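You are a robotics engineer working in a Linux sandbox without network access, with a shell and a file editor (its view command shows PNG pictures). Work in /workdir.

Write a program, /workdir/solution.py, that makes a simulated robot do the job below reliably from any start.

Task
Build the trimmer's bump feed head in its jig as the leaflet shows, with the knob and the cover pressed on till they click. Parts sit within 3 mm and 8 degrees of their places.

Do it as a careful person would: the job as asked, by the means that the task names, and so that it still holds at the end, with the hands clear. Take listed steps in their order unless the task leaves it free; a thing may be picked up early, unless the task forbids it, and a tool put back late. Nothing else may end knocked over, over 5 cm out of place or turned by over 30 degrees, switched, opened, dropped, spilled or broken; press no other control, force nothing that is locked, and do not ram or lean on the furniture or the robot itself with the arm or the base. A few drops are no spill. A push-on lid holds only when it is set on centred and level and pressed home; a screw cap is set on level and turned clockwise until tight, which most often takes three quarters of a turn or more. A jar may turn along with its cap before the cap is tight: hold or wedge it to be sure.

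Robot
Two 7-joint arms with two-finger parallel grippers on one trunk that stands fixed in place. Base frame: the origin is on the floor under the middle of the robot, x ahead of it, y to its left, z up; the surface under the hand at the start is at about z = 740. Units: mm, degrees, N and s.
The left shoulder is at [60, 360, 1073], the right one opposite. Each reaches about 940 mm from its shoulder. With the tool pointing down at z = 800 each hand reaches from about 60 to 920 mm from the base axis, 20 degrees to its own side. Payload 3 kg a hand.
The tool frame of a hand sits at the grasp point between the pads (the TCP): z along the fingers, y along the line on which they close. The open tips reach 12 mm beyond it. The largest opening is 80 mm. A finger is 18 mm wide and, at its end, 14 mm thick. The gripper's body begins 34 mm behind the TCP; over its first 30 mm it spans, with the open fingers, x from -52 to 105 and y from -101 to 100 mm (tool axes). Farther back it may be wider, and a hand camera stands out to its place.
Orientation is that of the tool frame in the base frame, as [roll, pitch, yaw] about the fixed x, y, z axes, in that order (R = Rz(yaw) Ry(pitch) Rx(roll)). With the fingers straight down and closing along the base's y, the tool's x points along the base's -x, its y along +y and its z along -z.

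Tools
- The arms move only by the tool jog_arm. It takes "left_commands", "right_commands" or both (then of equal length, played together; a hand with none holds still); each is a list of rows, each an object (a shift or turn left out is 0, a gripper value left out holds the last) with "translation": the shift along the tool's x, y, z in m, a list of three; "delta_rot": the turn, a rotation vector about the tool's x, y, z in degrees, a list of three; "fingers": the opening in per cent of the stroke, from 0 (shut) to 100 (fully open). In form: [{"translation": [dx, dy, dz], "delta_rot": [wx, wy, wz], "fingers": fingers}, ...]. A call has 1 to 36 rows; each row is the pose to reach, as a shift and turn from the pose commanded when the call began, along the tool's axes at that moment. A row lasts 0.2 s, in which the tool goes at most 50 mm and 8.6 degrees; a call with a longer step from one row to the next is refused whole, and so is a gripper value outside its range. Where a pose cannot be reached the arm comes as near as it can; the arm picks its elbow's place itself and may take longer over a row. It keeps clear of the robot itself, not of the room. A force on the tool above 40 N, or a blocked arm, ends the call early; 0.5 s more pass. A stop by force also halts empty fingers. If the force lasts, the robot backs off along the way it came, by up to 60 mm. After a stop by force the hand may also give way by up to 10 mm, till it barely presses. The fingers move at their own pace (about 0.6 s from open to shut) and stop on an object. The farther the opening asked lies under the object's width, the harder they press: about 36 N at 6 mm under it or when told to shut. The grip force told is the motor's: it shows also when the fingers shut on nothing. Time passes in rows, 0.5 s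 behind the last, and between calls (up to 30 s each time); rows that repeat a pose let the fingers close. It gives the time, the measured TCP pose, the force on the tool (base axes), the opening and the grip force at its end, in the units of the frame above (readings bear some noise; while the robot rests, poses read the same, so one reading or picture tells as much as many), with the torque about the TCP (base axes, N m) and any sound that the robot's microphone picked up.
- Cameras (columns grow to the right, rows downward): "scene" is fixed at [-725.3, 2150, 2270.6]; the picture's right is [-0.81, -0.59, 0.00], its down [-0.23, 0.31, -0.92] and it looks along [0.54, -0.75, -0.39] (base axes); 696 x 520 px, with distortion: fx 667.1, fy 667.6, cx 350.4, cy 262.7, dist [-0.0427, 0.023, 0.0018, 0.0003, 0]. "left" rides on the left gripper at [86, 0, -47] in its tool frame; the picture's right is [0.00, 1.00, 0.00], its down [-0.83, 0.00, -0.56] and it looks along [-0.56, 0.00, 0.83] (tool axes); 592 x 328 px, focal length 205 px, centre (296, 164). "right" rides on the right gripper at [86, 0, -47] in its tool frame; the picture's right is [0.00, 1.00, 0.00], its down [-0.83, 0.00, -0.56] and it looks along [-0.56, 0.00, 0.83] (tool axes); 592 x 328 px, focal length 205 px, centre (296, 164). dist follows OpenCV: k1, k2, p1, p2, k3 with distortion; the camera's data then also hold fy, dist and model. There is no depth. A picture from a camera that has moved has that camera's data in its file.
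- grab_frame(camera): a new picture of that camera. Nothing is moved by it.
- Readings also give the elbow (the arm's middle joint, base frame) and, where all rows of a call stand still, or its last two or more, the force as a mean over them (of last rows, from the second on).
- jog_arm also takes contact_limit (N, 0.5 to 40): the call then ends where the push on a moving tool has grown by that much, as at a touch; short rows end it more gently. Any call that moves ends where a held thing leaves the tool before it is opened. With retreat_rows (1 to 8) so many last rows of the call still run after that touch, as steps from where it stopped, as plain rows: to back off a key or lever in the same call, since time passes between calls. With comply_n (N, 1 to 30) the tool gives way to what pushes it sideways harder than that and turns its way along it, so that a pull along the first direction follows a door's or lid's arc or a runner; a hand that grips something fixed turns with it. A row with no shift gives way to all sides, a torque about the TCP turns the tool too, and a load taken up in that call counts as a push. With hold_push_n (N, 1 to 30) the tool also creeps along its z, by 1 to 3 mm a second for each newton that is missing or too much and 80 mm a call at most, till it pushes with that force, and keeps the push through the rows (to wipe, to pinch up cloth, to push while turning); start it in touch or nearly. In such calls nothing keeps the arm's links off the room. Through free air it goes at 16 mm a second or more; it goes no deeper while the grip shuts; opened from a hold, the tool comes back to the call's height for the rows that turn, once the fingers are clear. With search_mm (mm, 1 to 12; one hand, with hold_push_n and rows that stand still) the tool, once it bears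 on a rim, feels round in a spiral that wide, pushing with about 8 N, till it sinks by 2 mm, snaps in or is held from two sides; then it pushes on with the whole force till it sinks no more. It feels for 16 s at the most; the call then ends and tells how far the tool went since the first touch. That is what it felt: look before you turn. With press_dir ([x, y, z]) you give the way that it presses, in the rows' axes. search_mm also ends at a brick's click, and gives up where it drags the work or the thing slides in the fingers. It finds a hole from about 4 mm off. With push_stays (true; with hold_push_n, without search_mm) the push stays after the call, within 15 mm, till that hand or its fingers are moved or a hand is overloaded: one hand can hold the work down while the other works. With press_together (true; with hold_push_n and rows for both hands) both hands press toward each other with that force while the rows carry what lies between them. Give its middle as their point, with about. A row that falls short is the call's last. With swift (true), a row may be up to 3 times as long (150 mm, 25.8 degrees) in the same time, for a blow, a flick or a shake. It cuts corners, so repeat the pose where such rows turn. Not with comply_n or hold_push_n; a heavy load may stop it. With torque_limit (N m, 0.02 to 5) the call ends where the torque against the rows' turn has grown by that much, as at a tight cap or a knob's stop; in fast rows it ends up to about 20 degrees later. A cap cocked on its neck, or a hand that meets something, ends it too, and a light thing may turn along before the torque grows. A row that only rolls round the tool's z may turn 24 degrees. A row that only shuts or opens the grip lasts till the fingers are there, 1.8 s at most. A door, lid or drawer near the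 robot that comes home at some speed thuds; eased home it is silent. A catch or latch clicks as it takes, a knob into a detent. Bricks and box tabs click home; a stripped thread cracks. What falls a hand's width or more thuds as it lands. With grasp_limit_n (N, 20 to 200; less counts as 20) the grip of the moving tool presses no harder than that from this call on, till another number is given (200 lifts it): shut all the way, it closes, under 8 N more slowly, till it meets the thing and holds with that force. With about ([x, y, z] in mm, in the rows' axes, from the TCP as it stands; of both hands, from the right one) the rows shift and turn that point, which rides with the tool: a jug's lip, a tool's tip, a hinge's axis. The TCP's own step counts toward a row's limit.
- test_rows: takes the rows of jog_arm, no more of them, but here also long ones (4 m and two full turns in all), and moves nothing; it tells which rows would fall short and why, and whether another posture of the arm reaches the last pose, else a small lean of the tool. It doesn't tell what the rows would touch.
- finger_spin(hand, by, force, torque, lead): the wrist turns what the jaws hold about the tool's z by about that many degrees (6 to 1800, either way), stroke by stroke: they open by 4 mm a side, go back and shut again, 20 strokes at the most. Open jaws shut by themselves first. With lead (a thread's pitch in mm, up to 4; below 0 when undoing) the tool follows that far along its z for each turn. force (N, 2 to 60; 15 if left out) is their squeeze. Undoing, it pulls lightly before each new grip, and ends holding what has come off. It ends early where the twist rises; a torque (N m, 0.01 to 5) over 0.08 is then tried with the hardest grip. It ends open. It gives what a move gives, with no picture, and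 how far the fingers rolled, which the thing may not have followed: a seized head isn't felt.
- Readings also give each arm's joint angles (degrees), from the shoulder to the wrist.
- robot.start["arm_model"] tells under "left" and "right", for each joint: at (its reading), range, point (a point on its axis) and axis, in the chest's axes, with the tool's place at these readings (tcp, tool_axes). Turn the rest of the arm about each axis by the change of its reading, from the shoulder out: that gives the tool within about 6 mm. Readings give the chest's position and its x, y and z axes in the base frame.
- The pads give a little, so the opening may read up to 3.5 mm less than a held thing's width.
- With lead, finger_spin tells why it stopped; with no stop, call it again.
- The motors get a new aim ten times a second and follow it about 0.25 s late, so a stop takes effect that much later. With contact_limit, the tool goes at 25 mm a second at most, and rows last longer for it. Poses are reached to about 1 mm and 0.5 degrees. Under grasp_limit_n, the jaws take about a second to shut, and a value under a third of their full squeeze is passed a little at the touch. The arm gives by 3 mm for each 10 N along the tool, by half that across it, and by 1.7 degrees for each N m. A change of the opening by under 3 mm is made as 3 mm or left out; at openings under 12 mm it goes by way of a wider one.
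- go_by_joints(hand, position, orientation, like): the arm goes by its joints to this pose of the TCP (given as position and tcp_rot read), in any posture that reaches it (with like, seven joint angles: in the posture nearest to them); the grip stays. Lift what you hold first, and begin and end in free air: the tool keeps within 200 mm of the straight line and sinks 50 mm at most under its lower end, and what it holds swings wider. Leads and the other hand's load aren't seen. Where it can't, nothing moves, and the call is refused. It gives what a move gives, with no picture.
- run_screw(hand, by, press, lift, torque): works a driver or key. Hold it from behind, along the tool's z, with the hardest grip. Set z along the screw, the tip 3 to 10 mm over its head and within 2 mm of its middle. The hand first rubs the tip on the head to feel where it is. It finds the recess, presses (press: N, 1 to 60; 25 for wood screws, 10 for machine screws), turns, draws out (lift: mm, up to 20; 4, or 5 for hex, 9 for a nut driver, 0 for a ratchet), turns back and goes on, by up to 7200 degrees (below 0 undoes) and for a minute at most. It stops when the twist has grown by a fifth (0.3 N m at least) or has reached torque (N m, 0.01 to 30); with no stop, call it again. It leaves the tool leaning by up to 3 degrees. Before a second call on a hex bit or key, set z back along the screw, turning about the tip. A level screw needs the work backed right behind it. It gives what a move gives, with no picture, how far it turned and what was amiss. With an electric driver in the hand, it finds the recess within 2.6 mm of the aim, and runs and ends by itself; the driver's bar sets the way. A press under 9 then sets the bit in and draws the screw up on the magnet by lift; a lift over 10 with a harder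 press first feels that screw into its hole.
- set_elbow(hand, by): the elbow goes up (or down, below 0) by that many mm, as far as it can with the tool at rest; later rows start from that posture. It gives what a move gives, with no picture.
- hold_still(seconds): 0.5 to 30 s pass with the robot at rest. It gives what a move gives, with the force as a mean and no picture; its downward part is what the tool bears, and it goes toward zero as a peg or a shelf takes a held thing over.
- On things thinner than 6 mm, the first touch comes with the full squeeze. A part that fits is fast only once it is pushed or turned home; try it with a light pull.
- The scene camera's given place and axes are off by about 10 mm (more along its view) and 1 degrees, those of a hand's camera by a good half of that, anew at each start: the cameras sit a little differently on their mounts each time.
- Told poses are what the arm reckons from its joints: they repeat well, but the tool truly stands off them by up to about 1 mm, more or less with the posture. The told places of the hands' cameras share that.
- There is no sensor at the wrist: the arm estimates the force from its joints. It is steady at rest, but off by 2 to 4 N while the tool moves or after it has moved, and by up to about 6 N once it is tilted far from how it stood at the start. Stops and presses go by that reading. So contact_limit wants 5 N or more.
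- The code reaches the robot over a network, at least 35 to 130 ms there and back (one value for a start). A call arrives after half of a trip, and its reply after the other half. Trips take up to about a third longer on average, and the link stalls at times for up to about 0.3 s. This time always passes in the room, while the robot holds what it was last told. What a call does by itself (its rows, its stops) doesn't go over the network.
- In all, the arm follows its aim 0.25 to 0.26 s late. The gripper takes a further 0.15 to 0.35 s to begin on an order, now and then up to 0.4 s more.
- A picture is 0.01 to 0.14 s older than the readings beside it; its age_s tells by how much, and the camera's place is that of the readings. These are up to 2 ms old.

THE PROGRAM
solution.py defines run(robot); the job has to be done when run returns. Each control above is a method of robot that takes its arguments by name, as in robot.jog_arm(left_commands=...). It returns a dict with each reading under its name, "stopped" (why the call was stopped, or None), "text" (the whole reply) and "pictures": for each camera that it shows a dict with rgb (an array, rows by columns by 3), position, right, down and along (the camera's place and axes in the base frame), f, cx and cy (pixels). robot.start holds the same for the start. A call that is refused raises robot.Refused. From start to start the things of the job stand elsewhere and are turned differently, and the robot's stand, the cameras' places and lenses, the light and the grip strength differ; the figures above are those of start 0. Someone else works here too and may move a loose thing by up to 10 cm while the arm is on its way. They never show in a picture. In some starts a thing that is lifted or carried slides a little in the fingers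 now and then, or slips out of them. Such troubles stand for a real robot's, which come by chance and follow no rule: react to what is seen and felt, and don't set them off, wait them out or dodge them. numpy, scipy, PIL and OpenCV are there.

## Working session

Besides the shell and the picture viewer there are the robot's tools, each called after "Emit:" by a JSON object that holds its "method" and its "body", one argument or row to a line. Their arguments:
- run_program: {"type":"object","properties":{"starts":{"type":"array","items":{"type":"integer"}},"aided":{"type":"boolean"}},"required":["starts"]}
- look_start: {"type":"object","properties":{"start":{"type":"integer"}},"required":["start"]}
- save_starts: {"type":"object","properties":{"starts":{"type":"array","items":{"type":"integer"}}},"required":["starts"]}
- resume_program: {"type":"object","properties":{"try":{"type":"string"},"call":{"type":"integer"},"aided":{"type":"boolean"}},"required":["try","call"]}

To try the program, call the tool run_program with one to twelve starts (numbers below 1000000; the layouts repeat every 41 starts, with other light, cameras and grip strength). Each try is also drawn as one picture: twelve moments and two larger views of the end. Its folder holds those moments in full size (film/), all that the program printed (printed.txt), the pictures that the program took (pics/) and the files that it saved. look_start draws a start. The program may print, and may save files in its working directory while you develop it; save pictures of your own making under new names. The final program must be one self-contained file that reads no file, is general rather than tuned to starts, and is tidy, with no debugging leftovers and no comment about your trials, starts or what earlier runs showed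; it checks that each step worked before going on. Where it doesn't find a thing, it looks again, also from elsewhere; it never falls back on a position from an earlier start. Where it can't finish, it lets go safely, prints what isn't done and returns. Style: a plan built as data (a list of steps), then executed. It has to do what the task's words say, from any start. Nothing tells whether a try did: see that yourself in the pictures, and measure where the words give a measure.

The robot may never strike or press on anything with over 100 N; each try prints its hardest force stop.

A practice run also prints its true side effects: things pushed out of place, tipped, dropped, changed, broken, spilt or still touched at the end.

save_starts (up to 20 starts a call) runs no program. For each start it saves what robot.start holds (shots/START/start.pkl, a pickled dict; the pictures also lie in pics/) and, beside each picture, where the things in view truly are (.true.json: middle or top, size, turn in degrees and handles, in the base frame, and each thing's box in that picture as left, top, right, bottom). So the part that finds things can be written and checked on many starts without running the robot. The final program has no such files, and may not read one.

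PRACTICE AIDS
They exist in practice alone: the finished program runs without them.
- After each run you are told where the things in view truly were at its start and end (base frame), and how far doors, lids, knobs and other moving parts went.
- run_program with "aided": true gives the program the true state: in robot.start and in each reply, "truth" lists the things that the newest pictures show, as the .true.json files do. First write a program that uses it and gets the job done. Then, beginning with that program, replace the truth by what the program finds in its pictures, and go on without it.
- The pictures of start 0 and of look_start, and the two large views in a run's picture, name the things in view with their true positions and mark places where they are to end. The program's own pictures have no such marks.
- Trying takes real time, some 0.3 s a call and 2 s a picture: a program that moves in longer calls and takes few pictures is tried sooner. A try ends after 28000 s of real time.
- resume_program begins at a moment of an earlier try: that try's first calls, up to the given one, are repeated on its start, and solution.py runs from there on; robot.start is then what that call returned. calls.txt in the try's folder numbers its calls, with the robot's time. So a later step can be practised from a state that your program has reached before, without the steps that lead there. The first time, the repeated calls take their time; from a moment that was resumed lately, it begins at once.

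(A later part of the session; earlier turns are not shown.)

```bash
cd /workdir && cat src/i_grips.py
```

```text
from h_bench import *  # DEV


# ---------------------------------------------------------------- choosing grips

HOVER = 45.0
BODY = cloud(PALM, 13)
SWEPT_BODY = np.vstack([BODY, BODY - [0, 0, HOVER]])
UP = np.array([0, 0, 1.0])


@dataclass
class Grip:
    hold: np.ndarray  # the part's pose in the tool frame
    tool: np.ndarray  # the tool's pose as it takes the part
    widths: tuple  # the least and the most that the part measures between the pads
    opening: float
    cost: float
    slant: np.ndarray  # the part's turn as it is let go,
    rest: np.ndarray  # and once it has settled


@dataclass
class Move:
    """Taking a part with one grip, and bringing it to its seat or to a better place to take it from."""

    cost: float
    side: str = None
    grip: Grip = None
    goal: np.ndarray = None
    joints: tuple = ()
    fitting: bool = False


def pad_place(faces, axes, floors):
    """Where a tool with these axes has most of the faces under its pads, its tips over the floors, and how much."""
    middle, along = np.array([0, 0, np.mean(faces.heights)]), span(10, 1)
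    depth = np.full(len(along), -3.0)
    for up, level in floors:
        rise, _, sink = up @ axes
        depth = np.minimum(depth, (up @ middle + along * rise - 9 * abs(rise) - level) / -sink - 12)
    origins = middle + along[:, None] * axes[:, 0] + depth[:, None] * axes[:, 2]
    face = grid(np.linspace(-faces.half, faces.half, 5), np.linspace(*faces.heights, 14))
    face = face @ np.array([np.cross(axes[:, 1], UP), UP])
    x, _, z = np.moveaxis((face - origins[:, None]) @ axes, -1, 0)
    covered = ramp(np.minimum(9.5 - np.abs(x), np.minimum(12.5 - z, z + 6.5)), 0, 2).mean(1) * np.ptp(faces.heights)
    best = np.argmax(covered - 0.04 * np.abs(along))
    return origins[best], covered[best]


def grips(item, fitting):
    """All the ways to hold the item for fitting it, or for standing it upright elsewhere."""
    kind, found, bottom = item.kind, [], lowest(item.kind, item.pose)
    lying = 45 < tilt(item.pose) < 135
    for flip, faces in itertools.product(kind.flips, kind.faces[:1] if fitting else kind.faces):
        pose = item.pose @ flip
        if tilt(pose) > (45 if fitting else 135):
            continue
        for yaw, lean, share in grid(np.r_[faces.yaws, np.add(faces.yaws, 180)] - 90,
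                                     span(30, 5) if fitting else span(70, 2.5 if lying else 10),
                                     (0, 0.5, 0.75, 1) if lying else (0,)):
            tool = fingers_down(yaw, lean)
            way = pose[2, :3] @ tool[:3, :3]
            if way[2] > -0.5 or abs(way[1]) > (0.2 if lying else 0.5):
                continue
            slant = nudge(np.eye(4), np.r_[0, 0, 0, tool[:3, 1] * np.sign(lean) * share * faces.slant])
            foot = lowest(kind, slant)
            goal_floor = (slant[2, :3], kind.tips if fitting or kind.paint else foot + 2.5)
            tool[:3, 3], covered = pad_place(faces, tool[:3, :3], [(pose[2, :3], bottom + 1.4 - pose[2, 3]), goal_floor])
            headroom = np.inf if fitting else apply(slant @ tool, BODY)[:, 2].min() - foot
            if covered > 2.5 and headroom > -8:
                cost = 10 / covered + 2.5 * share ** 2 + (lean / (15 if fitting else 45)) ** 2 + 3 * ramp(headroom, 10, 2)
                found.append(Grip(inv(tool), pose @ tool, (faces.width,) * 2, faces.width + (14 if kind.paint else 10),
                                  cost, slant, np.eye(4)))
    return found


def tight_grips(item):
    """Any way to get hold of a small part where there is little room, to put it down elsewhere just as it is."""
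    kind, found, middle = item.kind, [], item.pose[:3, 3]
    lie, points = shift(*-middle) @ item.pose, apply(item.pose, kind.skin[0])
    bottom, top = points[:, 2].min(), points[:, 2].max()
    thickest = (item.pose @ [0, 0, np.mean(kind.faces[0].heights), 1])[:3]
    square = heading(item.pose @ turn("y", 90 * (tilt(item.pose) > 45)))
    for yaw, lean, roll in grid(range(0, 360, 15), range(-50, 31, 10), (-10, 0, 10)):
        tool = fingers_down(square + yaw, -lean) @ turn("x", roll)
        along, across, down = tool[:3, :3].T
        for aside, tips in itertools.product((-6, 0, 6), (bottom + 1.4, top - 4.5)):
            tip = thickest + aside * along
            spread = (points - tip)[np.abs((points - tip) @ along) < 11] @ across
            tip = tip + (spread.max() + spread.min()) / 2 * across
            tip[2] = tips + 9 * abs(along[2]) + (np.ptp(spread) / 2 + 12) * abs(across[2])
            if tip[2] - 9 * abs(along[2]) < top - 3.4:
                pose = shift(*(tip - 12 * down)) @ tool
                cost = (1 + (abs((yaw + 45) % 90 - 45) / 20) ** 2 + (lean / 30) ** 2 + abs(roll) / 5 + abs(aside) / 4
                        + 2 * (tips > bottom + 2))
                found.append(Grip(inv(pose) @ item.pose, pose, (7, np.ptp(spread)), np.ceil(np.ptp(spread)) + 6,
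                                  cost, lie, lie))
    return found


def tool_costs(bench, side, tools, openings, item):
    """The best joints for each tool pose near the table, and its cost; without openings the fingers don't count."""
    things = bench.things(item)
    _, first, back = np.unique(np.c_[tools.reshape(-1, 16) * ([20, 20, 20, 1] * 4), openings].round(), True, True, axis=0)
    tools, openings = tools[first], openings[first]
    joints, costs = np.zeros((len(tools), 7)), np.zeros(len(tools))
    for opening in set(openings) - {0}:
        tips = cloud(finger_solids(opening), 6)
        points = apply(tools[openings == opening], np.vstack([tips, tips - [0, 0, 20]]))
        room = distance(things, points + 3 * UP).min(1)
        costs[openings == opening] = np.where((distance(things, points).min(1) < 0.2) | (room < 1.8), np.inf,
                                              4 * np.exp((1.8 - np.maximum(room, 0)) / 1.5))
    free = np.isfinite(costs)
    joints[free], more = bench.rig.postures(side, tools[free], SWEPT_BODY, things, 3.5)
    costs[free] += more
    return joints[back.ravel()], costs[back.ravel()]


def seat_goals(bench, side, item, seat):
    goals = [bench.housing[side] @ seat @ turn("z", yaw) for yaw in range(0, 360, item.kind.period or 20)]
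    return np.array(goals), np.zeros(len(goals))


def spot_goals(bench, side, item, rest):
    """Places on the floor for the item to rest in this way, and the cost of taking it up again from each."""
    goals = np.array([shift(*spot) @ turn("z", yaw) for spot in bench.free_spots(item) for yaw in range(0, 360, 30)])
    if not len(goals):
        raise Trouble(f"there is no free place for the {item.kind.name}")
    resting = Item(item.kind, shift(z=-lowest(item.kind, rest)) @ rest, 1)
    choices = [grip for grip in grips(resting, tilt(rest) < 45) if apply(grip.tool, BODY)[:, 2].min() > 5]
    choices = sorted(choices, key=lambda grip: grip.cost)[:8]
    _, costs = tool_costs(bench, side, (goals[:, None] @ np.array([grip.tool for grip in choices])).reshape(-1, 4, 4),
                          np.tile([grip.opening for grip in choices], len(goals)), item)
    return goals, np.minimum(costs.reshape(len(goals), -1).min(1) / 3, 6) + np.linspace(0, 1, len(goals))


def best_move(bench, side, item, choices, seat):
    """The best of these grips for bringing the item to its seat or, without one, to a free place."""
    best, fitting = Move(np.inf), seat is not None
    joints, costs = tool_costs(bench, side, np.array([grip.tool for grip in choices]),
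                               np.array([grip.opening for grip in choices]), item)
    costs += [grip.cost for grip in choices]
    order = np.argsort(costs)[:min(np.isfinite(costs).sum(), 400 if fitting else 60)]
    if not len(order):
        return best
    goals, tolls = seat_goals(bench, side, item, seat) if fitting else spot_goals(bench, side, item, choices[0].rest)
    for k in order:
        if costs[k] + 1 > best.cost:
            break
        grip = choices[k]
        poses = goals if fitting else goals @ shift(z=-lowest(item.kind, grip.slant)) @ grip.slant
        postures, ends = tool_costs(bench, side, poses @ inv(grip.hold),
                                    np.full(len(goals), 0 if fitting else grip.opening), item)
        end = np.argmin(ends + tolls)
        if costs[k] + ends[end] + tolls[end] < best.cost:
            best = Move(costs[k] + ends[end] + tolls[end], side, grip, poses[end], (joints[k], postures[end]), fitting)
    return best


def choose_move(bench, item, seat, sides):
    """The best way to the seat for one of these arms; failing a good one, the way to a better place."""
    upright = not 45 < tilt(item.pose) < 135
    ways = [(lambda: grips(item, True), seat, 0)] if seat is not None else []
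    ways += [(lambda: grips(item, False), None, 4 + 20 * (item.stood and upright))]
    ways += [(lambda: tight_grips(item), None, 11 + 20 * item.stood)] if item.kind.skin else []
    best = Move(np.inf)
    for make_grips, goal, toll in ways:
        choices = make_grips() if best.cost > toll + 6 else []
        for side in sides:
            if choices and best.cost > toll + 7:
                move = best_move(bench, side, item, choices, goal)
                move.cost += toll + 2.5 * (side != item.side)
                print('   move', side, toll, round(move.cost, 1))  # DEV
                best = min(best, move, key=lambda move: move.cost)
    return best
```

```bash
cd /workdir && cat src/h_bench.py
```

```text
from g_parts import *  # DEV
LOG = []  # DEV


# ---------------------------------------------------------------- looking round the bench

PARKING = {"left": ((500, 430, 1130), (450, 430, 1130), (500, 380, 1140)),
           "right": ((620, -340, 1110), (600, -300, 1130), (560, -260, 1140))}
OVERVIEWS = ((620, 150, -15), (500, 60, -5), (600, 40, 10), (450, 200, -20))
LEFTWARD = {"left": 1, "right": -1}
SURE = {"large": 0.33, "small": 0.62}


def up_to(height):
    return Solid("box", (2000, 2000), 0, height)


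@dataclass(eq=False)
class Item:
    """A loose part, as well as it is known; its pose is as the camera of one side sees it."""

    kind: Kind
    pose: np.ndarray
    quality: float
    side: str = None
    views: list = field(default_factory=list)
    stood: bool = False  # whether a hand has stood it there

    def solids(self):
        return placed(self.kind.model, self.pose)

    def sure(self):
        return self.quality > SURE["large" if self.kind.paint else "small"]


class Bench:
    """What stands on the table, and the looks that tell it."""

    def __init__(self, rig):
        self.rig = rig
        self.mounts, self.gains = {side: np.zeros(6) for side in SIDES}, dict.fromkeys(SIDES, 1.0)
        self.random = np.random.default_rng(0)
        self.unseen = [up_to(TABLE + 270)]  # room that may hold anything
        self.kit, self.housing = np.eye(4), {}
        self.ground, self.standing, self.overview = [], [], []
        self.items, self.fitted = [], []

    def assembly(self, housing):
        """The parts that are in the housing."""
        return [solid for kind, seat in self.fitted for solid in placed(kind.model, housing @ seat)]

    def top(self):
        """The height of the housing, with what is in it, over the table."""
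        return max([58.5] + [highest(kind, seat) for kind, seat in self.fitted])

    def landmarks(self, without=None):
        """What rises over the board and the table."""
        housing = [Solid("round", 48.5, 14, self.top(), self.kit)] if self.ground else []
        return housing + self.standing + [solid for item in self.items if item is not without for solid in item.solids()]

    def things(self, without=None):
        return [up_to(TABLE), *self.unseen, *self.ground, *self.landmarks(without)]

    def snap(self, side):
        picture = self.rig.call("grab_frame", camera=side)["pictures"][side]
        LOG.append(dict(side=side, pic={**picture, 'rgb': cv2.imencode('.jpg', np.asarray(picture['rgb']), [1, 99, cv2.IMWRITE_JPEG_SAMPLING_FACTOR, cv2.IMWRITE_JPEG_SAMPLING_FACTOR_444])[1]}, tool=self.rig.tool(side), gap=self.rig.gap(side), truth=self.rig.state.get('truth'), t=self.rig.state['t'], tag=getattr(self, 'tag', ''), mount=self.mounts[side], gains=self.gains))  # DEV
        return View(picture, self.rig.tool(side), self.rig.gap(side), self.mounts[side], self.gains[side])

    def reach(self, side, tools):
        """Takes the hand to the first of these poses that it can get to."""
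        joints, costs = self.rig.postures(side, np.array(tools), hand_cloud(80), self.things())
        for k in np.flatnonzero(np.isfinite(costs)):
            with contextlib.suppress(NoWay):
                if np.abs(self.rig.tool(side) - tools[k]).max() > 3:
                    self.rig.travel(side, joints[k], self.things())
                return
        raise NoWay(f"the {side} arm has no room")

    def park(self, side):
        self.reach(side, [shift(*place) @ fingers_down() for place in PARKING[side]])
        self.rig.parked[side] = self.rig.joints(side)

    def make_room(self, side):
        self.park(SIDES[side == "left"])

    def viewpoints(self, side, targets, reach, count, without):
        """Postures from which the camera sees the targets from about so far, from many sides, against a plain ground."""
        draws = self.random.uniform((0, -38, 0, -0.5, -0.35), (360, 38, 1, 0.5, 0.25), (1000, 5))
        aims = targets[self.random.integers(len(targets), size=len(draws))]
        tools = np.array([shift(*aim) @ fingers_down(yaw, lean)
                          @ shift(*-apply(CAMERA, np.array([[across, down, 1]]) * (0.9 * reach + 170 * far ** 2))[0])
                          for aim, (yaw, lean, far, across, down) in zip(aims, draws)])
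        joints, costs = self.rig.postures(side, tools, hand_cloud(self.rig.gap(side)), self.things(), FREE_AIR + 4)
        joints, cameras, costs = (values[np.isfinite(costs)] for values in (joints, tools @ CAMERA, costs))
        if not len(joints):
            return []
        across, down, along = np.moveaxis(apply(inv(cameras), targets), -1, 0)
        rays = cameras[:, None, :3, 3] - targets
        ranges, rays = np.linalg.norm(rays, axis=2), unit(rays)
        merit = ((np.abs(across) < 1.15 * along) & (down > -0.7 * along) & (down < 0.3 * along)
                 ) * np.minimum(reach / ranges, 1) ** 1.5 * ramp(rays[..., 2], 0.25, 0.85)
        seen = np.nonzero(merit)
        drop = (targets[seen[1], 2] - TABLE) / rays[seen][:, 2]
        steps = np.hstack([-drop[:, None] * [1, 0.5], np.minimum(np.arange(20, 200, 14), ranges[seen][:, None])])
        clear = distance(self.landmarks(without), targets[seen[1], None] + steps[..., None] * rays[seen][:, None], 10.0)
        merit[seen] *= (clear[:, 2:].min(1) > 4) * np.where(clear[:, :2].min(1) > 3, 1, 0.15)
        now, chosen = self.rig.joints(side), []
        for _ in range(count):
            worth = merit.mean(1) * np.exp(-0.06 * costs - np.abs(joints - now).max(1) / 700)
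            best = worth.argmax()
            if worth[best] > 0:
                now = joints[best]
                chosen.append(now)
                alike = np.exp(((rays * rays[best]).sum(2) - 1) / 0.1)
                merit *= 1 - np.sqrt(merit[best] / (merit.max(0) + 1e-9)) * (0.4 + 0.55 * alike)
                merit[best] = 0
        return chosen

    def look(self, side, targets, reach, count, without=None):
        self.make_room(side)
        views = []
        for joints in self.viewpoints(side, targets, reach, count, without):
            try:
                self.rig.travel(side, joints, self.things())
                views.append(self.snap(side))
            except NoWay:
                print('no way to a viewpoint')  # DEV
                continue
        return views

    def look_over(self, spots):
        """Looks from high up, and finds the kit and what stands round it."""
        views = {side: [] for side in SIDES}
        for side in SIDES:
            self.make_room(side)
            for x, y, lean in spots:
                self.reach(side, [shift(x - back, LEFTWARD[side] * y, TABLE + 350) @ fingers_down(0, lean)
                                  for back in (0, 40, 80)])
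                views[side].append(self.snap(side))
        self.overview = views["left"] + views["right"]
        self.kit = find_kit(self.overview)
        for side in SIDES:
            self.gains[side] = self.gains[side] * balance(views[side], self.kit)
        self.place_surroundings(self.overview, doubt=12)
        return views

    def place_surroundings(self, views, doubt=0):
        self.leaflet = find_leaflet(views, self.kit)
        self.standing = placed(LEAFLET, self.leaflet @ shift(-doubt)) + find_cloth(views, self.kit)
        self.ground = placed(BOARD + FIXTURES, self.kit)

    def sweep(self, side, wide=False):
        """Views of this side's half of the table, with the strip along the leaflet's foot."""
        self.tag = 'survey'  # DEV
        area = grid(np.arange(-335 if wide else -160, 150, 50), span(450 if wide else 300, 50), [25])
        targets = np.vstack([apply(self.kit, area), apply(self.leaflet, grid([-22, -16], span(240, 30), [20]))])
        kept = (LEFTWARD[side] * (targets[:, 1] - self.kit[1, 3]) > -60) & (distance(self.landmarks(), targets) > 2)
        return self.look(side, targets[kept], 240, 10 if wide else 6)

    def explore(self, wide):
        """Finds the kit, corrects the cameras by it, and lists the loose parts."""
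        self.tag = 'over'  # DEV
        for side in SIDES:
            tool = self.rig.tool(side)
            self.rig.jog(side, shift(z=max(TABLE + 335 - tool[2, 3], 0)) @ tool)
            self.rig.parked[side] = self.rig.joints(side)
        self.housing, self.items = {}, []
        with contextlib.suppress(NoWay):
            self.park("left")
        views = self.look_over(OVERVIEWS[:4 if wide else 2])
        self.unseen, housing = [up_to(TABLE + 65)], {}
        for side in reversed(SIDES):
            views[side] += self.sweep(side)
            self.tag = 'housing'  # DEV
            views[side] += self.look(side, apply(self.kit, grid((-35, 35), (-35, 35), [self.top() + 3])), 160, 4)
            quality, housing[side] = calibrate(views[side], self.kit, self.assembly(self.kit))
            print('calibrated', side, self.mounts[side].round(1), housing[side][:3, 3].round(1), round(heading(housing[side]), 1), round(quality, 2))  # DEV
            if quality < 0.33:
                raise Displaced(f"the {side} camera can't make out the housing")
            self.kit = housing[side]
        self.place_surroundings(views["left"] + views["right"])
        self.list_items(views["left"] + views["right"])
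        self.housing = housing

    def measure_housing(self, side, view):
        """Brings the housing's place up to date; it has some play in its jig, and the board may slide."""
        housing, inside = self.housing[side], self.assembly(self.housing[side])
        for reach in (5, 14):
            _, found = scan([view], HOUSING, [housing], grid(span(reach, 1), span(reach, 1), [0]), inside, 1.2)[0]
            found = fit([view], HOUSING, found, FLAT, (3, 2, 1.5), inside)
            if score([view], HOUSING, found, self.assembly(found)) > 0.28:
                print('housing', (found - housing)[:3, 3].round(1), round(heading(found @ inv(housing)), 1), round(score([view], HOUSING, found, inside), 2))  # DEV
                slid = shift(*(found - self.kit)[:2, 3])
                if np.linalg.norm(slid[:2, 3]) > 3:
                    self.kit, self.ground = slid @ self.kit, placed(self.ground, slid)
                    self.housing = {each: slid @ pose for each, pose in self.housing.items()}
                self.housing[side] = found
                return found
        raise Displaced("the housing is not where it was")

    def survey(self, wide=False):
        self.items, self.unseen = [], [up_to(TABLE + 65)]
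        self.list_items([view for side in SIDES for view in self.sweep(side, wide)])

    def missing(self, kind):
        """How many parts of this kind are not in the housing yet."""
        return kind.count - sum(fitted is kind for fitted, _ in self.fitted)

    def list_items(self, views):
        self.items, table = [], find_table(views + self.overview, self.kit)
        for kind in KINDS.values():
            if kind.paint and self.missing(kind):
                spots = spot_large(views, kind, self.landmarks(), table)
                guesses = (self.make_out(self.best_views(views, spot), [kind], spot) for spot in spots)
                self.items += itertools.islice(filter(Item.sure, guesses), 1)
        kinds = [kind for kind in KINDS.values() if kind.skin and self.missing(kind)]
        wanted = sum(map(self.missing, kinds))
        for spot in spot_small(views, self.landmarks(), self.ground, table, wanted + 3) if kinds else ():
            if sum(item.sure() for item in self.items if item.kind in kinds) < wanted:
                item = self.make_out(self.best_views(views, spot), kinds, spot)
                if item.quality > 0.35:
                    self.items.append(item)
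        self.unseen = []

    def best_views(self, views, spot):
        def merit(view):
            ray = view.eye() - spot
            foot = spot - ray * (spot[2] - TABLE) / ray[2]
            plain = 1 if distance(self.landmarks(), np.array([foot, (foot + spot) / 2])).min() > 5 else 0.3
            return view.shows(spot[None], self.landmarks())[0] * plain * ray[2] / np.linalg.norm(ray) ** 2

        return sorted(views, key=merit)[-4:]

    def make_out(self, views, kinds, spot, without=None):
        """The part of one of these kinds that best fits what the views show near the spot."""
        others = self.landmarks(without)
        if kinds[0].paint:
            quality, pose = measure_large(views, kinds[0], spot, others + self.ground)
            print('   made out', kinds[0].name, round(quality, 2), pose[:3, 3].round(1), round(tilt(pose)), round(heading(pose)))  # DEV
            return Item(kinds[0], pose, quality)
        results = measure_small(views, kinds, spot, self.ground, others)
        quality, kind, pose = max(results, key=lambda result: result[0])
        print('   made out', kind.name, round(quality, 2), pose[:3, 3].round(1), round(tilt(pose)), round(heading(pose)), np.round([r[0] for r in results], 2), len(views))  # DEV
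        return Item(kind, pose, quality)

    def inspect(self, item, side):
        """Looks at an item from close by; gives what is there, which takes its place, or None."""
        self.tag = 'close ' + item.kind.name  # DEV
        spot, large = item.pose[:3, 3], bool(item.kind.paint)
        targets = spot + grid((-1, 1), (-1, 1), [0]) * (25 if large else 8) + [0, 0, 10]
        views = self.look(side, targets, 140 if large else 115, 3, item)
        if not views:
            raise NoWay(f"the {side} camera can't get a close look")
        kinds = [item.kind] if large else [kind for kind in KINDS.values() if kind.skin and self.missing(kind)]
        found = self.make_out(views, kinds, spot + [0, 0, 6], item)
        found.side, found.views, found.stood = side, views, item.stood
        if not large:
            floor = floor_height(self.ground, found.pose[None, :3, 3])[0] + self.housing[side][2, 3] - self.kit[2, 3]
            found.pose[2, 3] += np.clip(floor - lowest(found.kind, found.pose), -2.5, 2.5)
        self.items.remove(item)
        if found.quality < (0.28 if large else 0.52):
            return None
        self.items.append(found)
        return found

    def confirm(self, item, view):
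        """How far a last view corrects the item's place; it may also show that the item is gone."""
        kind, spot, others = item.kind, item.pose[:3, 3], self.landmarks(item)
        if kind.paint:
            there = score([view], kind.model, item.pose, others + self.ground) > 0.15
            print('   confirm', round(score([view], kind.model, item.pose, others + self.ground), 2))  # DEV
            pose = fit([*item.views, view], kind.model, item.pose, (0, 1, 2), (2, 1.5), others + self.ground)
        else:
            gleams = [Gleam(each, spot, others) for each in (*item.views, view)]
            there = (gleams[-1].template(kind, item.pose, self.ground)[2] < 0.5
                     or polish(gleams[-1:], kind, item.pose, self.ground)[0] > 0.35)
            print('   confirm', round(gleams[-1].template(kind, item.pose, self.ground)[2], 2), round(polish(gleams[-1:], kind, item.pose, self.ground)[0], 2))  # DEV
            pose = polish(gleams, kind, item.pose, self.ground)[1]
            pose[2, 3] = spot[2]
        if not there:
            raise Moved(f"the {kind.name} is no longer where it was")
        return pose[:3, 3] - spot

    def free_spots(self, item):
        """Level places with room all round to stand an item on, well within both arms' reach."""
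        radius = np.linalg.norm(cloud(item.kind.model, 3)[:, :2], axis=1).max()
        spots = apply(self.kit, grid(np.arange(-220, 130, 20), span(220, 20), [0]))
        rings = spots[:, None] + (radius + 8) * unit(grid((-1, 0, 1), (-1, 0, 1), [0]))
        floors = floor_height(self.ground, rings)
        green, _ = top_map(self.overview, [greenness(view) for view in self.overview],
                           [1 - view.blocked for view in self.overview], rings)
        spots[:, 2] = floors[:, 0]
        room = distance(self.landmarks(item) + self.ground[1:], spots + [0, 0, 12], 150.0) - radius
        sound = (np.ptp(floors, axis=1) < 1) & ((floors[:, 0] > TABLE) | (green.min(1) > 0.7)) & (room > 14)
        wide = distance(self.landmarks(item), spots + [0, 0, 12], 130.0)
        merit = sound * (20 + wide / 25 + np.minimum(room, 40) / 15 - np.hypot(spots[:, 0] - 570, spots[:, 1]) / 70)
        return peaks(spots, merit, 0, 50, 6)
```

```bash
cd /workdir && cat src/a_geometry.py src/b_motion.py
```

```text
"""Builds the trimmer's bump feed head in its jig, in the order of the leaflet.

Lengths are in mm, angles in degrees, poses are 4 x 4 matrices in the base frame.
"""
import contextlib
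import copy
import itertools
import re
from dataclasses import dataclass, field, replace

import cv2
import numpy as np
from scipy import ndimage
from scipy.spatial.transform import Rotation

TABLE = 740.0
SIDES = ("left", "right")


class Trouble(Exception):
    """Something did not work this time."""


class Moved(Trouble):
    """A part is not where it was last seen."""


class Displaced(Trouble):
    """The housing is not where it was last seen."""


class NoWay(Trouble):
    """An arm has no free way to where it should go, and has not moved."""


# ---------------------------------------------------------------- geometry

def shift(x=0.0, y=0.0, z=0.0):
    pose = np.eye(4)
    pose[:3, 3] = x, y, z
    return pose


def turn(axes, *angles):
    pose = np.eye(4)
    pose[:3, :3] = Rotation.from_euler(axes, [angles], degrees=True).as_matrix()[0]
    return pose


def nudge(pose, by):
    """The pose shifted by by[:3] and turned about its own origin by by[3:], in base axes."""
    moved = pose.copy()
    moved[:3, :3] = Rotation.from_rotvec(by[3:6], degrees=True).as_matrix() @ pose[:3, :3]
    moved[:3, 3] += by[:3]
    return moved


def apply(pose, points):
    """Points carried by one pose or by a stack of poses."""
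    return points @ np.swapaxes(pose[..., :3, :3], -1, -2) + pose[..., None, :3, 3]


def fingers_down(yaw=0.0, lean=0.0):
    """The tool's turn; at yaw 0 its camera looks ahead, and a lean points the fingers ahead."""
    return turn("yz", 180 - lean, yaw)


def heading(pose):
    return np.degrees(np.arctan2(pose[1, 0], pose[0, 0]))


def tilt(pose):
    return np.degrees(np.arccos(np.clip(pose[2, 2], -1, 1)))


def grid(*axes):
    return np.array(list(itertools.product(*axes)), float)


def span(reach, step):
    count = int(round(reach / step))
    return np.arange(-count, count + 1) * float(step)


def unit(vectors):
    return vectors / (np.linalg.norm(vectors, axis=-1, keepdims=True) + 1e-9)


def inv(pose):
    return np.linalg.inv(pose)


class Solid:
    """A box (size: its half widths), or a cylinder or hexagon (size: its radius), from z0 to z1.

    A cylinder may be bored, and slit so far to both sides of its y axis.
    """

    def __init__(self, kind, size, z0, z1, at=np.eye(4), bore=0.0, slit=0.0):
        self.kind, self.size, self.bore, self.slit = kind, size, bore, slit
        self.half = (z1 - z0) / 2
        self.pose = at @ shift(z=z0 + self.half)
        self.extent = np.array([*size, self.half] if kind == "box" else [size, size, self.half])

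    def moved(self, pose):
        return Solid(self.kind, self.size, -self.half, self.half, pose @ self.pose, self.bore, self.slit)

    def distance(self, points):
        """Signed distance from the surface."""
        x, y, z = np.moveaxis(np.abs((points - self.pose[:3, 3]) @ self.pose[:3, :3]), -1, 0)
        if self.kind == "box":
            x, y = x - self.size[0], y - self.size[1]
            side = np.where((x > 0) & (y > 0), np.hypot(x, y), np.maximum(x, y))
        elif self.kind == "hexagon":
            side = np.maximum(y, 0.866 * x + 0.5 * y) - 0.866 * self.size
        else:
            radius = np.hypot(x, y)
            side = np.maximum(radius - self.size, self.bore - radius if self.bore else -np.inf)
            side = np.maximum(side, self.slit - x if self.slit else -np.inf)
        z = z - self.half
        return np.where((side > 0) & (z > 0), np.hypot(side, z), np.maximum(side, z))

    def corners(self):
        return apply(self.pose, grid(*[(-1, 1)] * 3) * self.extent)

    def edges(self, step, eye=None):
        """Points along the edges and the edges' directions; for an eye, a cylinder's outline too."""
        up, lines, uprights = np.array([0, 0, self.half]), [], []
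        if self.kind == "round":
            for radius in filter(None, (self.size, self.bore)):
                angle = np.linspace(0, 2 * np.pi, max(8, int(6.3 * radius / step)), endpoint=False)
                ring = np.c_[np.cos(angle), np.sin(angle), 0 * angle]
                lines += [(radius * ring + end, np.cross([0, 0, 1], ring)) for end in (up, -up)]
            if eye is not None:
                x, y, _ = (eye - self.pose[:3, 3]) @ self.pose[:3, :3]
                if np.hypot(x, y) > self.size:
                    angle = np.arctan2(y, x) + np.arccos(self.size / np.hypot(x, y)) * np.array([1, -1])
                    uprights = self.size * np.c_[np.cos(angle), np.sin(angle), 0 * angle]
        else:
            angle = np.radians(np.arange(0, 360, 60))
            uprights = (self.extent * [(1, 1, 0), (-1, 1, 0), (-1, -1, 0), (1, -1, 0)] if self.kind == "box"
                        else self.size * np.c_[np.cos(angle), np.sin(angle), 0 * angle])
            for a, b in zip(uprights, np.roll(uprights, 1, 0)):
                lines += [segment(a + end, b + end, step) for end in (up, -up)]
        lines += [segment(foot - up, foot + up, step) for foot in uprights]
        points, directions = join(lines)
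        kept = np.abs(points[:, 0]) >= self.slit
        return apply(self.pose, points[kept]), directions[kept] @ self.pose[:3, :3].T


def segment(a, b, step):
    count = int(round(np.linalg.norm(b - a) / step))
    return a + (np.arange(count)[:, None] + 0.5) / max(count, 1) * (b - a), np.tile(unit(b - a), (count, 1))


def join(lines):
    return np.vstack([line[0] for line in lines]), np.vstack([line[1] for line in lines])


def placed(solids, pose):
    return [solid.moved(pose) for solid in solids]


def distance(solids, points, within=60.0):
    """Each point's distance from the nearest solid, told exactly up to `within`."""
    nearest = np.full(points.shape[:-1], within)
    if points.size:
        flat = points.reshape(-1, 3)
        low, high = flat.min(0) - within, flat.max(0) + within
        for solid in solids:
            reach = np.abs(solid.pose[:3, :3]) @ solid.extent
            if np.all(solid.pose[:3, 3] + reach > low) and np.all(solid.pose[:3, 3] - reach < high):
                nearest = np.minimum(nearest, solid.distance(points))
    return nearest
from a_geometry import *  # DEV


# ---------------------------------------------------------------- the arms

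CAMERA = shift(86, 0, -47) @ turn("zy", 90, -34.2)
FREE_AIR = 12.0
CAUTION = 15.0

# Room that the arms keep out of: round the head's mast, and outside the right upper arm,
# where the workshop's pillar may stand out of the cameras' sight.
KEEP_OUT = [Solid("round", 70, 0, 2500), Solid("hexagon", 200, 0, 2500, shift(293, -559) @ turn("z", 45))]

# How far each elbow may be swung to the left of the line from its shoulder to its hand.
SWINGS = {"left": (0, -60, 60, -130, 130), "right": (40, 80, 120, 160, 200, 240)}


def finger_solids(opening):
    return [Solid("box", (9, thick / 2), z0, z1, shift(y=sign * (opening / 2 + inset + thick / 2)))
            for sign in (1, -1) for inset, thick, z0, z1 in ((0, 14, -8, 12), (2, 18, -22, -8), (8, 19, -34, -22))]


PALM = [Solid("box", (20, 101), -100, -34), Solid("box", (7, 101), -67, -34),
        Solid("box", (16, 15), -83, -47, shift(-36)), Solid("box", (32, 8), -100, -64, shift(50)),
        Solid("box", (12, 12), -26, -4, CAMERA), Solid("round", 48, -160, -100)]


def cloud(solids, step):
    """Points on the solids' edges and corners."""
    return np.vstack([solid.edges(step)[0] for solid in solids]
                     + [solid.corners() for solid in solids if solid.kind == "box"])


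def hand_cloud(opening, load=()):
    return np.vstack([cloud(PALM, 13), cloud([*finger_solids(opening), *load], 8)])


def hand_room(tools, hand, things, bounds):
    """Room round each of the hand's points at each tool pose."""
    points = apply(tools, hand)
    return np.minimum(distance(things, points), distance(bounds, points) - CAUTION)


class Arm:
    """Kinematics of one arm, for many postures at a time."""

    LINK_RADII = np.array([62] * 3 + [58] * 3 + [56] * 3 + [32] * 4 + [50] * 5)

    def __init__(self, start, side):
        model = start["arm_model"][side]
        chest = shift(*start["chest position"])
        chest[:3, :3] = np.array(start["chest axes"]).T
        self.signs = np.where(np.arange(7) % 2, 1, np.sign(model["axis"][0][2]))  # one arm's readings are mirrored
        self.zero, self.swings = self.signs * model["at"], np.array(SWINGS[side], float)
        self.limits = np.sort(self.signs[:, None] * model["range"]) + [6, -6]
        self.limits[3, 0] = 36  # short of a stretched arm
        self.points = apply(chest, np.array(model["point"]))
        self.axes = unit(self.signs[:, None] * model["axis"] @ chest[:3, :3].T)
        self.tool = shift(*model["tcp"])
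        self.tool[:3, :3] = Rotation.from_matrix(np.array(model["tool_axes"]).T).as_matrix()
        self.tool = chest @ self.tool

    def forward(self, joints):
        """Tool poses, and a point and the direction of each joint's axis."""
        poses, points, axes = np.tile(np.eye(4), (len(joints), 1, 1)), [], []
        for point, axis, angle in zip(self.points, self.axes, np.radians(joints - self.zero).T):
            points.append(poses[:, :3, :3] @ point + poses[:, :3, 3])
            axes.append(poses[:, :3, :3] @ axis)
            twist = np.zeros((4, 4))
            twist[:3, :3], twist[:3, 3] = np.cross(np.eye(3), axis), np.cross(point, axis)
            angle = angle[:, None, None]
            poses = poses @ (np.eye(4) + np.sin(angle) * twist + (1 - np.cos(angle)) * (twist @ twist))
        return poses @ self.tool, np.stack(points, 1), np.stack(axes, 1)

    def leftward(self, tools):
        """The level direction across the line from the shoulder to each wrist."""
        return unit(np.cross([0, 0, 1], tools[:, :3, 3] - 200 * tools[:, :3, 2] - self.points[0]))

    def swing(self, joints):
        tools, points, _ = self.forward(joints)
        return ((points[:, 3] - self.points[0]) * self.leftward(tools)).sum(1)

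    def inverse(self, tools, swings, seeds=None):
        """Joints for the tool poses with the elbow so far swung, and which of them get there."""
        leftward = self.leftward(tools)
        if seeds is None:
            bearing = np.degrees(np.arctan2(-leftward[:, 0], leftward[:, 1]))
            yaw = np.degrees(np.arctan2(-tools[:, 0, 1], tools[:, 1, 1]))
            seeds = np.tile([0.0, 35, 0, 100, 0, 55, 0], (len(tools), 1))
            seeds[:, 0], seeds[:, 2], seeds[:, 4] = bearing + 0.35 * swings, -0.35 * swings, 0.2 * swings
            least = self.limits[6].mean() - 180
            seeds[:, 6] = (bearing - yaw - 0.1 * swings - least) % 360 + least
        joints, busy = seeds.copy(), np.arange(len(seeds))
        for _ in range(30):
            now, points, axes = self.forward(joints[busy])
            have, want, left = now[:, :3, :3], tools[busy, :3, :3], leftward[busy, None]
            error = np.c_[tools[busy, :3, 3] - now[:, :3, 3], 150 * np.cross(have, want, axis=1).sum(2),
                          swings[busy] - ((points[:, 3:4] - self.points[0]) * left).sum(2)[:, 0]]
            short = (np.abs(error[:, :6]).max(1) > 0.1) | (np.abs(error[:, 6]) > 3) | ((have * want).sum((1, 2)) < 2)
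            elbow = (np.cross(axes, points[:, 3:4] - points) * left).sum(2) * (np.arange(7) < 3)
            rates = np.dstack([np.cross(axes, now[:, None, :3, 3] - points), 300 * axes, elbow])[short]
            busy = busy[short]
            if not len(busy):
                break
            step = rates @ np.linalg.solve(rates.transpose(0, 2, 1) @ rates + 60 * np.eye(7), error[short, :, None])
            step = np.degrees(step[..., 0])
            step /= np.maximum(1, np.abs(step).max(1, keepdims=True) / 22)
            joints[busy] = np.clip(joints[busy] + step, *self.limits.T)
        return joints, ~np.isin(np.arange(len(seeds)), busy)

    def raised(self, joints):
        """Postures like this one with the hand higher up."""
        tool = self.forward(joints[None])[0][0]
        inward = unit((self.points[0] - tool[:3, 3]) * [1, 1, 0])
        lifts = ((0, 50), (20, 130), (40, max(TABLE + 340 - tool[2, 3], 20)))
        tools = np.array([shift(*(back * inward + [0, 0, up])) @ tool for back, up in lifts])
        lifted, there = self.inverse(tools, self.swing(joints[None]).repeat(3), np.tile(joints, (3, 1)))
        return lifted[there]

    def like(self, joints, tool):
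        """A posture like this one for a tool pose nearby."""
        found, there = self.inverse(tool[None], self.swing(joints[None]), joints[None])
        return found[0] if there[0] else None

    def stops(self, a, b):
        """A joint move cut into short pieces, with the tool kept from sagging between its ends."""
        joints = np.linspace(a, b, int(np.max(np.abs(b - a) / [45, 30, 45, 45, 60, 60, 150])) + 2)
        tools = self.forward(joints)[0]
        tools[:, 2, 3] = np.maximum(tools[:, 2, 3], np.linspace(tools[0, 2, 3], tools[-1, 2, 3], len(joints)))
        lifted, there = self.inverse(tools, self.swing(joints), joints)
        return np.where(there[:, None], lifted, joints)

    def strain(self, joints):
        """Grows towards the joints' limits and with a twisted upper arm or forearm."""
        slack = np.minimum(joints - self.limits[:, 0], self.limits[:, 1] - joints)
        return 3 * (np.maximum(1 - slack / 22, 0) ** 2).sum(1) + (joints[:, [2, 4]] ** 2).sum(1) / 100 ** 2

    def links(self, joints):
        """Centres of the spheres that cover the links."""
        _, points, axes = self.forward(joints)
        upper, elbow, wrist, flange = (points[:, j] for j in (2, 3, 4, 6))
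        centres = [upper - back * axes[:, 2] for back in (30, 100, 170)]
        centres += [elbow + aside * axes[:, 3] for aside in (-55, 0, 55)]
        centres += [wrist - back * axes[:, 4] for back in (330, 270, 210)]
        centres += [wrist - back * axes[:, 4] + aside * axes[:, 5] for back in (140, 80) for aside in (-80, 80)]
        centres += [wrist + aside * axes[:, 5] for aside in (-75, 0, 75)]
        centres += [flange - back * axes[:, 6] for back in (70, 140)]
        return np.stack(centres, 1)

    def link_room(self, joints, things, bounds):
        solids = [solid for solid in things if solid.extent.max() > 40] + bounds
        return distance(solids, self.links(joints), 150.0) - self.LINK_RADII


class Rig:
    """The robot, moved so that it keeps clear of the things it is told about."""

    def __init__(self, robot):
        self.robot, self.state, self.clicks = robot, robot.start, 0
        self.arms = {side: Arm(robot.start, side) for side in SIDES}
        self.parked = {side: self.joints(side) for side in SIDES}  # where each arm waits while the other works

    def tool(self, side):
        return shift(*self.state[side + "_position"]) @ turn("xyz", *self.state[side + "_tcp_rot"])

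    def joints(self, side):
        return self.arms[side].signs * self.state[side + "_joint angles"]

    def gap(self, side):
        return self.state[side + "_finger_gap"]

    def call(self, name, **arguments):
        try:
            self.state = {**self.state, **getattr(self.robot, name)(**arguments)}
        except self.robot.Refused as refusal:
            raise Trouble(f"{name} was refused: {refusal}") from refusal
        self.clicks += bool(re.search(r"heard.*(snap|click)", self.state["text"]))
        if 'heard' in self.state['text']: print('      HEARD', name, [l for l in self.state['text'].splitlines() if 'heard' in l])  # DEV
        if self.state['stopped'] and 'as much as was asked' not in self.state['stopped'] and 'it sank' not in self.state['stopped']: print('      STOPPED', name, self.state['stopped'][:200])  # DEV
        self.count = getattr(self, 'count', 0) + 1  # DEV
        return self.state

    def jog(self, side, target, step=25.0, **options):
        """Goes straight to the target pose, and tells whether it got through without a stop."""
        change = inv(self.tool(side)) @ target
        twist = Rotation.from_matrix(change[:3, :3]).as_rotvec(degrees=True)
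        count = int(min(max(np.linalg.norm(change[:3, 3]) / step, np.linalg.norm(twist) / 6), 35)) + 1
        rows = [{"translation": (change[:3, 3] * share / 1000).tolist(), "delta_rot": (twist * share).tolist()}
                for share in np.arange(1, count + 1) / count]
        return not self.call("jog_arm", **{side + "_commands": rows}, **options)["stopped"]

    def fingers(self, side, opening, **options):
        self.call("jog_arm", **{side + "_commands": [{"fingers": float(np.clip(opening / 0.8, 0, 100))}]}, **options)

    def out_of_bounds(self, side, posture_of):
        """The room that this arm keeps well away from, with the other arm in the posture that a function gives."""
        other = SIDES[side == "left"]
        arm, joints = self.arms[other], posture_of(other)[None]
        return (KEEP_OUT + placed([Solid("box", (105, 105), -130, 15)], arm.forward(joints)[0][0])
                + [Solid("round", radius, -radius, radius, shift(*centre))
                   for centre, radius in zip(arm.links(joints)[0], Arm.LINK_RADII)])

    def postures(self, side, tools, hand, things, margin=FREE_AIR):
        """For each tool pose the best joints, and their cost: infinite where there is no way."""
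        arm, count, bounds = self.arms[side], len(SWINGS[side]), self.out_of_bounds(side, self.parked.get)
        best, cost = np.zeros((len(tools), 7)), np.full(len(tools), np.inf)
        near = np.flatnonzero(np.linalg.norm(tools[:, :3, 3] - 207 * tools[:, :3, 2] - arm.points[0], axis=1) < 810)
        room = hand_room(tools[near], hand, things, bounds).min(1, initial=60)
        near, room = near[room > margin], room[room > margin]
        joints, there = arm.inverse(np.repeat(tools[near], count, 0), np.tile(arm.swings, len(near)))
        costs = np.full(len(joints), np.inf)
        spare = arm.link_room(joints[there], things, bounds).min(1, initial=60) - CAUTION
        costs[there] = np.where(spare > 0, arm.strain(joints[there]) + 2 * np.exp(-np.abs(spare) / 12), np.inf)
        choice = costs.reshape(-1, count).argmin(1) + count * np.arange(len(near))
        best[near], cost[near] = joints[choice], costs[choice] + 3 * np.exp((margin - room) / 3)
        return best, cost

    def route(self, side, goal, hand, things):
        """Postures, a short joint move apart, that lead to the goal through free air."""
        arm, start, bounds = self.arms[side], self.joints(side), self.out_of_bounds(side, self.joints)

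        def room(joints):
            return np.hstack([hand_room(arm.forward(joints)[0], hand, things, bounds),
                              arm.link_room(joints, things, bounds) + FREE_AIR / 2])

        def leg(a, b):
            stops = arm.stops(nodes[a], nodes[b])
            path = np.vstack([np.linspace(p, q, int(np.abs(p - q).max() / 4) + 3) for p, q in zip(stops, stops[1:])])
            needed = np.minimum(FREE_AIR, np.minimum(at_start if a == 0 else np.inf, at_goal) - 2)
            return list(stops[1:]) if np.all(room(path) > needed) else None

        inward = 45 if side == "right" else -10
        nodes = [start, goal, *arm.raised(start), *arm.raised(goal),
                 np.r_[inward - start[2], start[1:]], np.array([inward + 25, 5, -25, 104, 0, 72, goal[6]])]
        at_start, at_goal = room(np.array(nodes[:2]))
        ways = [(0, *via, 1) for count in range(4) for via in itertools.permutations(range(2, len(nodes)), count)]
        ways.sort(key=lambda way: sum(np.abs(nodes[a] - nodes[b]).max() + 15 for a, b in zip(way, way[1:])))
        legs = {}
        for way in ways:
            pairs = list(zip(way, way[1:]))
            if all(legs.get(pair, True) for pair in pairs) and all(
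                    legs.get(pair) or legs.setdefault(pair, leg(*pair)) for pair in pairs):
                return [joints for pair in pairs for joints in legs[pair]]
        raise NoWay(f"the {side} arm has no free way")

    def travel(self, side, goal, things, load=()):
        for joints in self.route(side, goal, hand_cloud(self.gap(side), load), things):
            tool = self.arms[side].forward(joints[None])[0][0]
            self.call("go_by_joints", hand=side, position=tool[:3, 3].tolist(),
                      like=(self.arms[side].signs * joints).tolist(),
                      orientation=Rotation.from_matrix(tool[:3, :3]).as_euler("xyz", degrees=True).tolist())
            astray = np.ptp(self.arms[side].links(np.array([joints, self.joints(side)])), axis=0).max()
            if self.state["stopped"] or astray > 40:
                raise Trouble(f"the {side} arm did not get where it was sent: {self.state['stopped']}")
```

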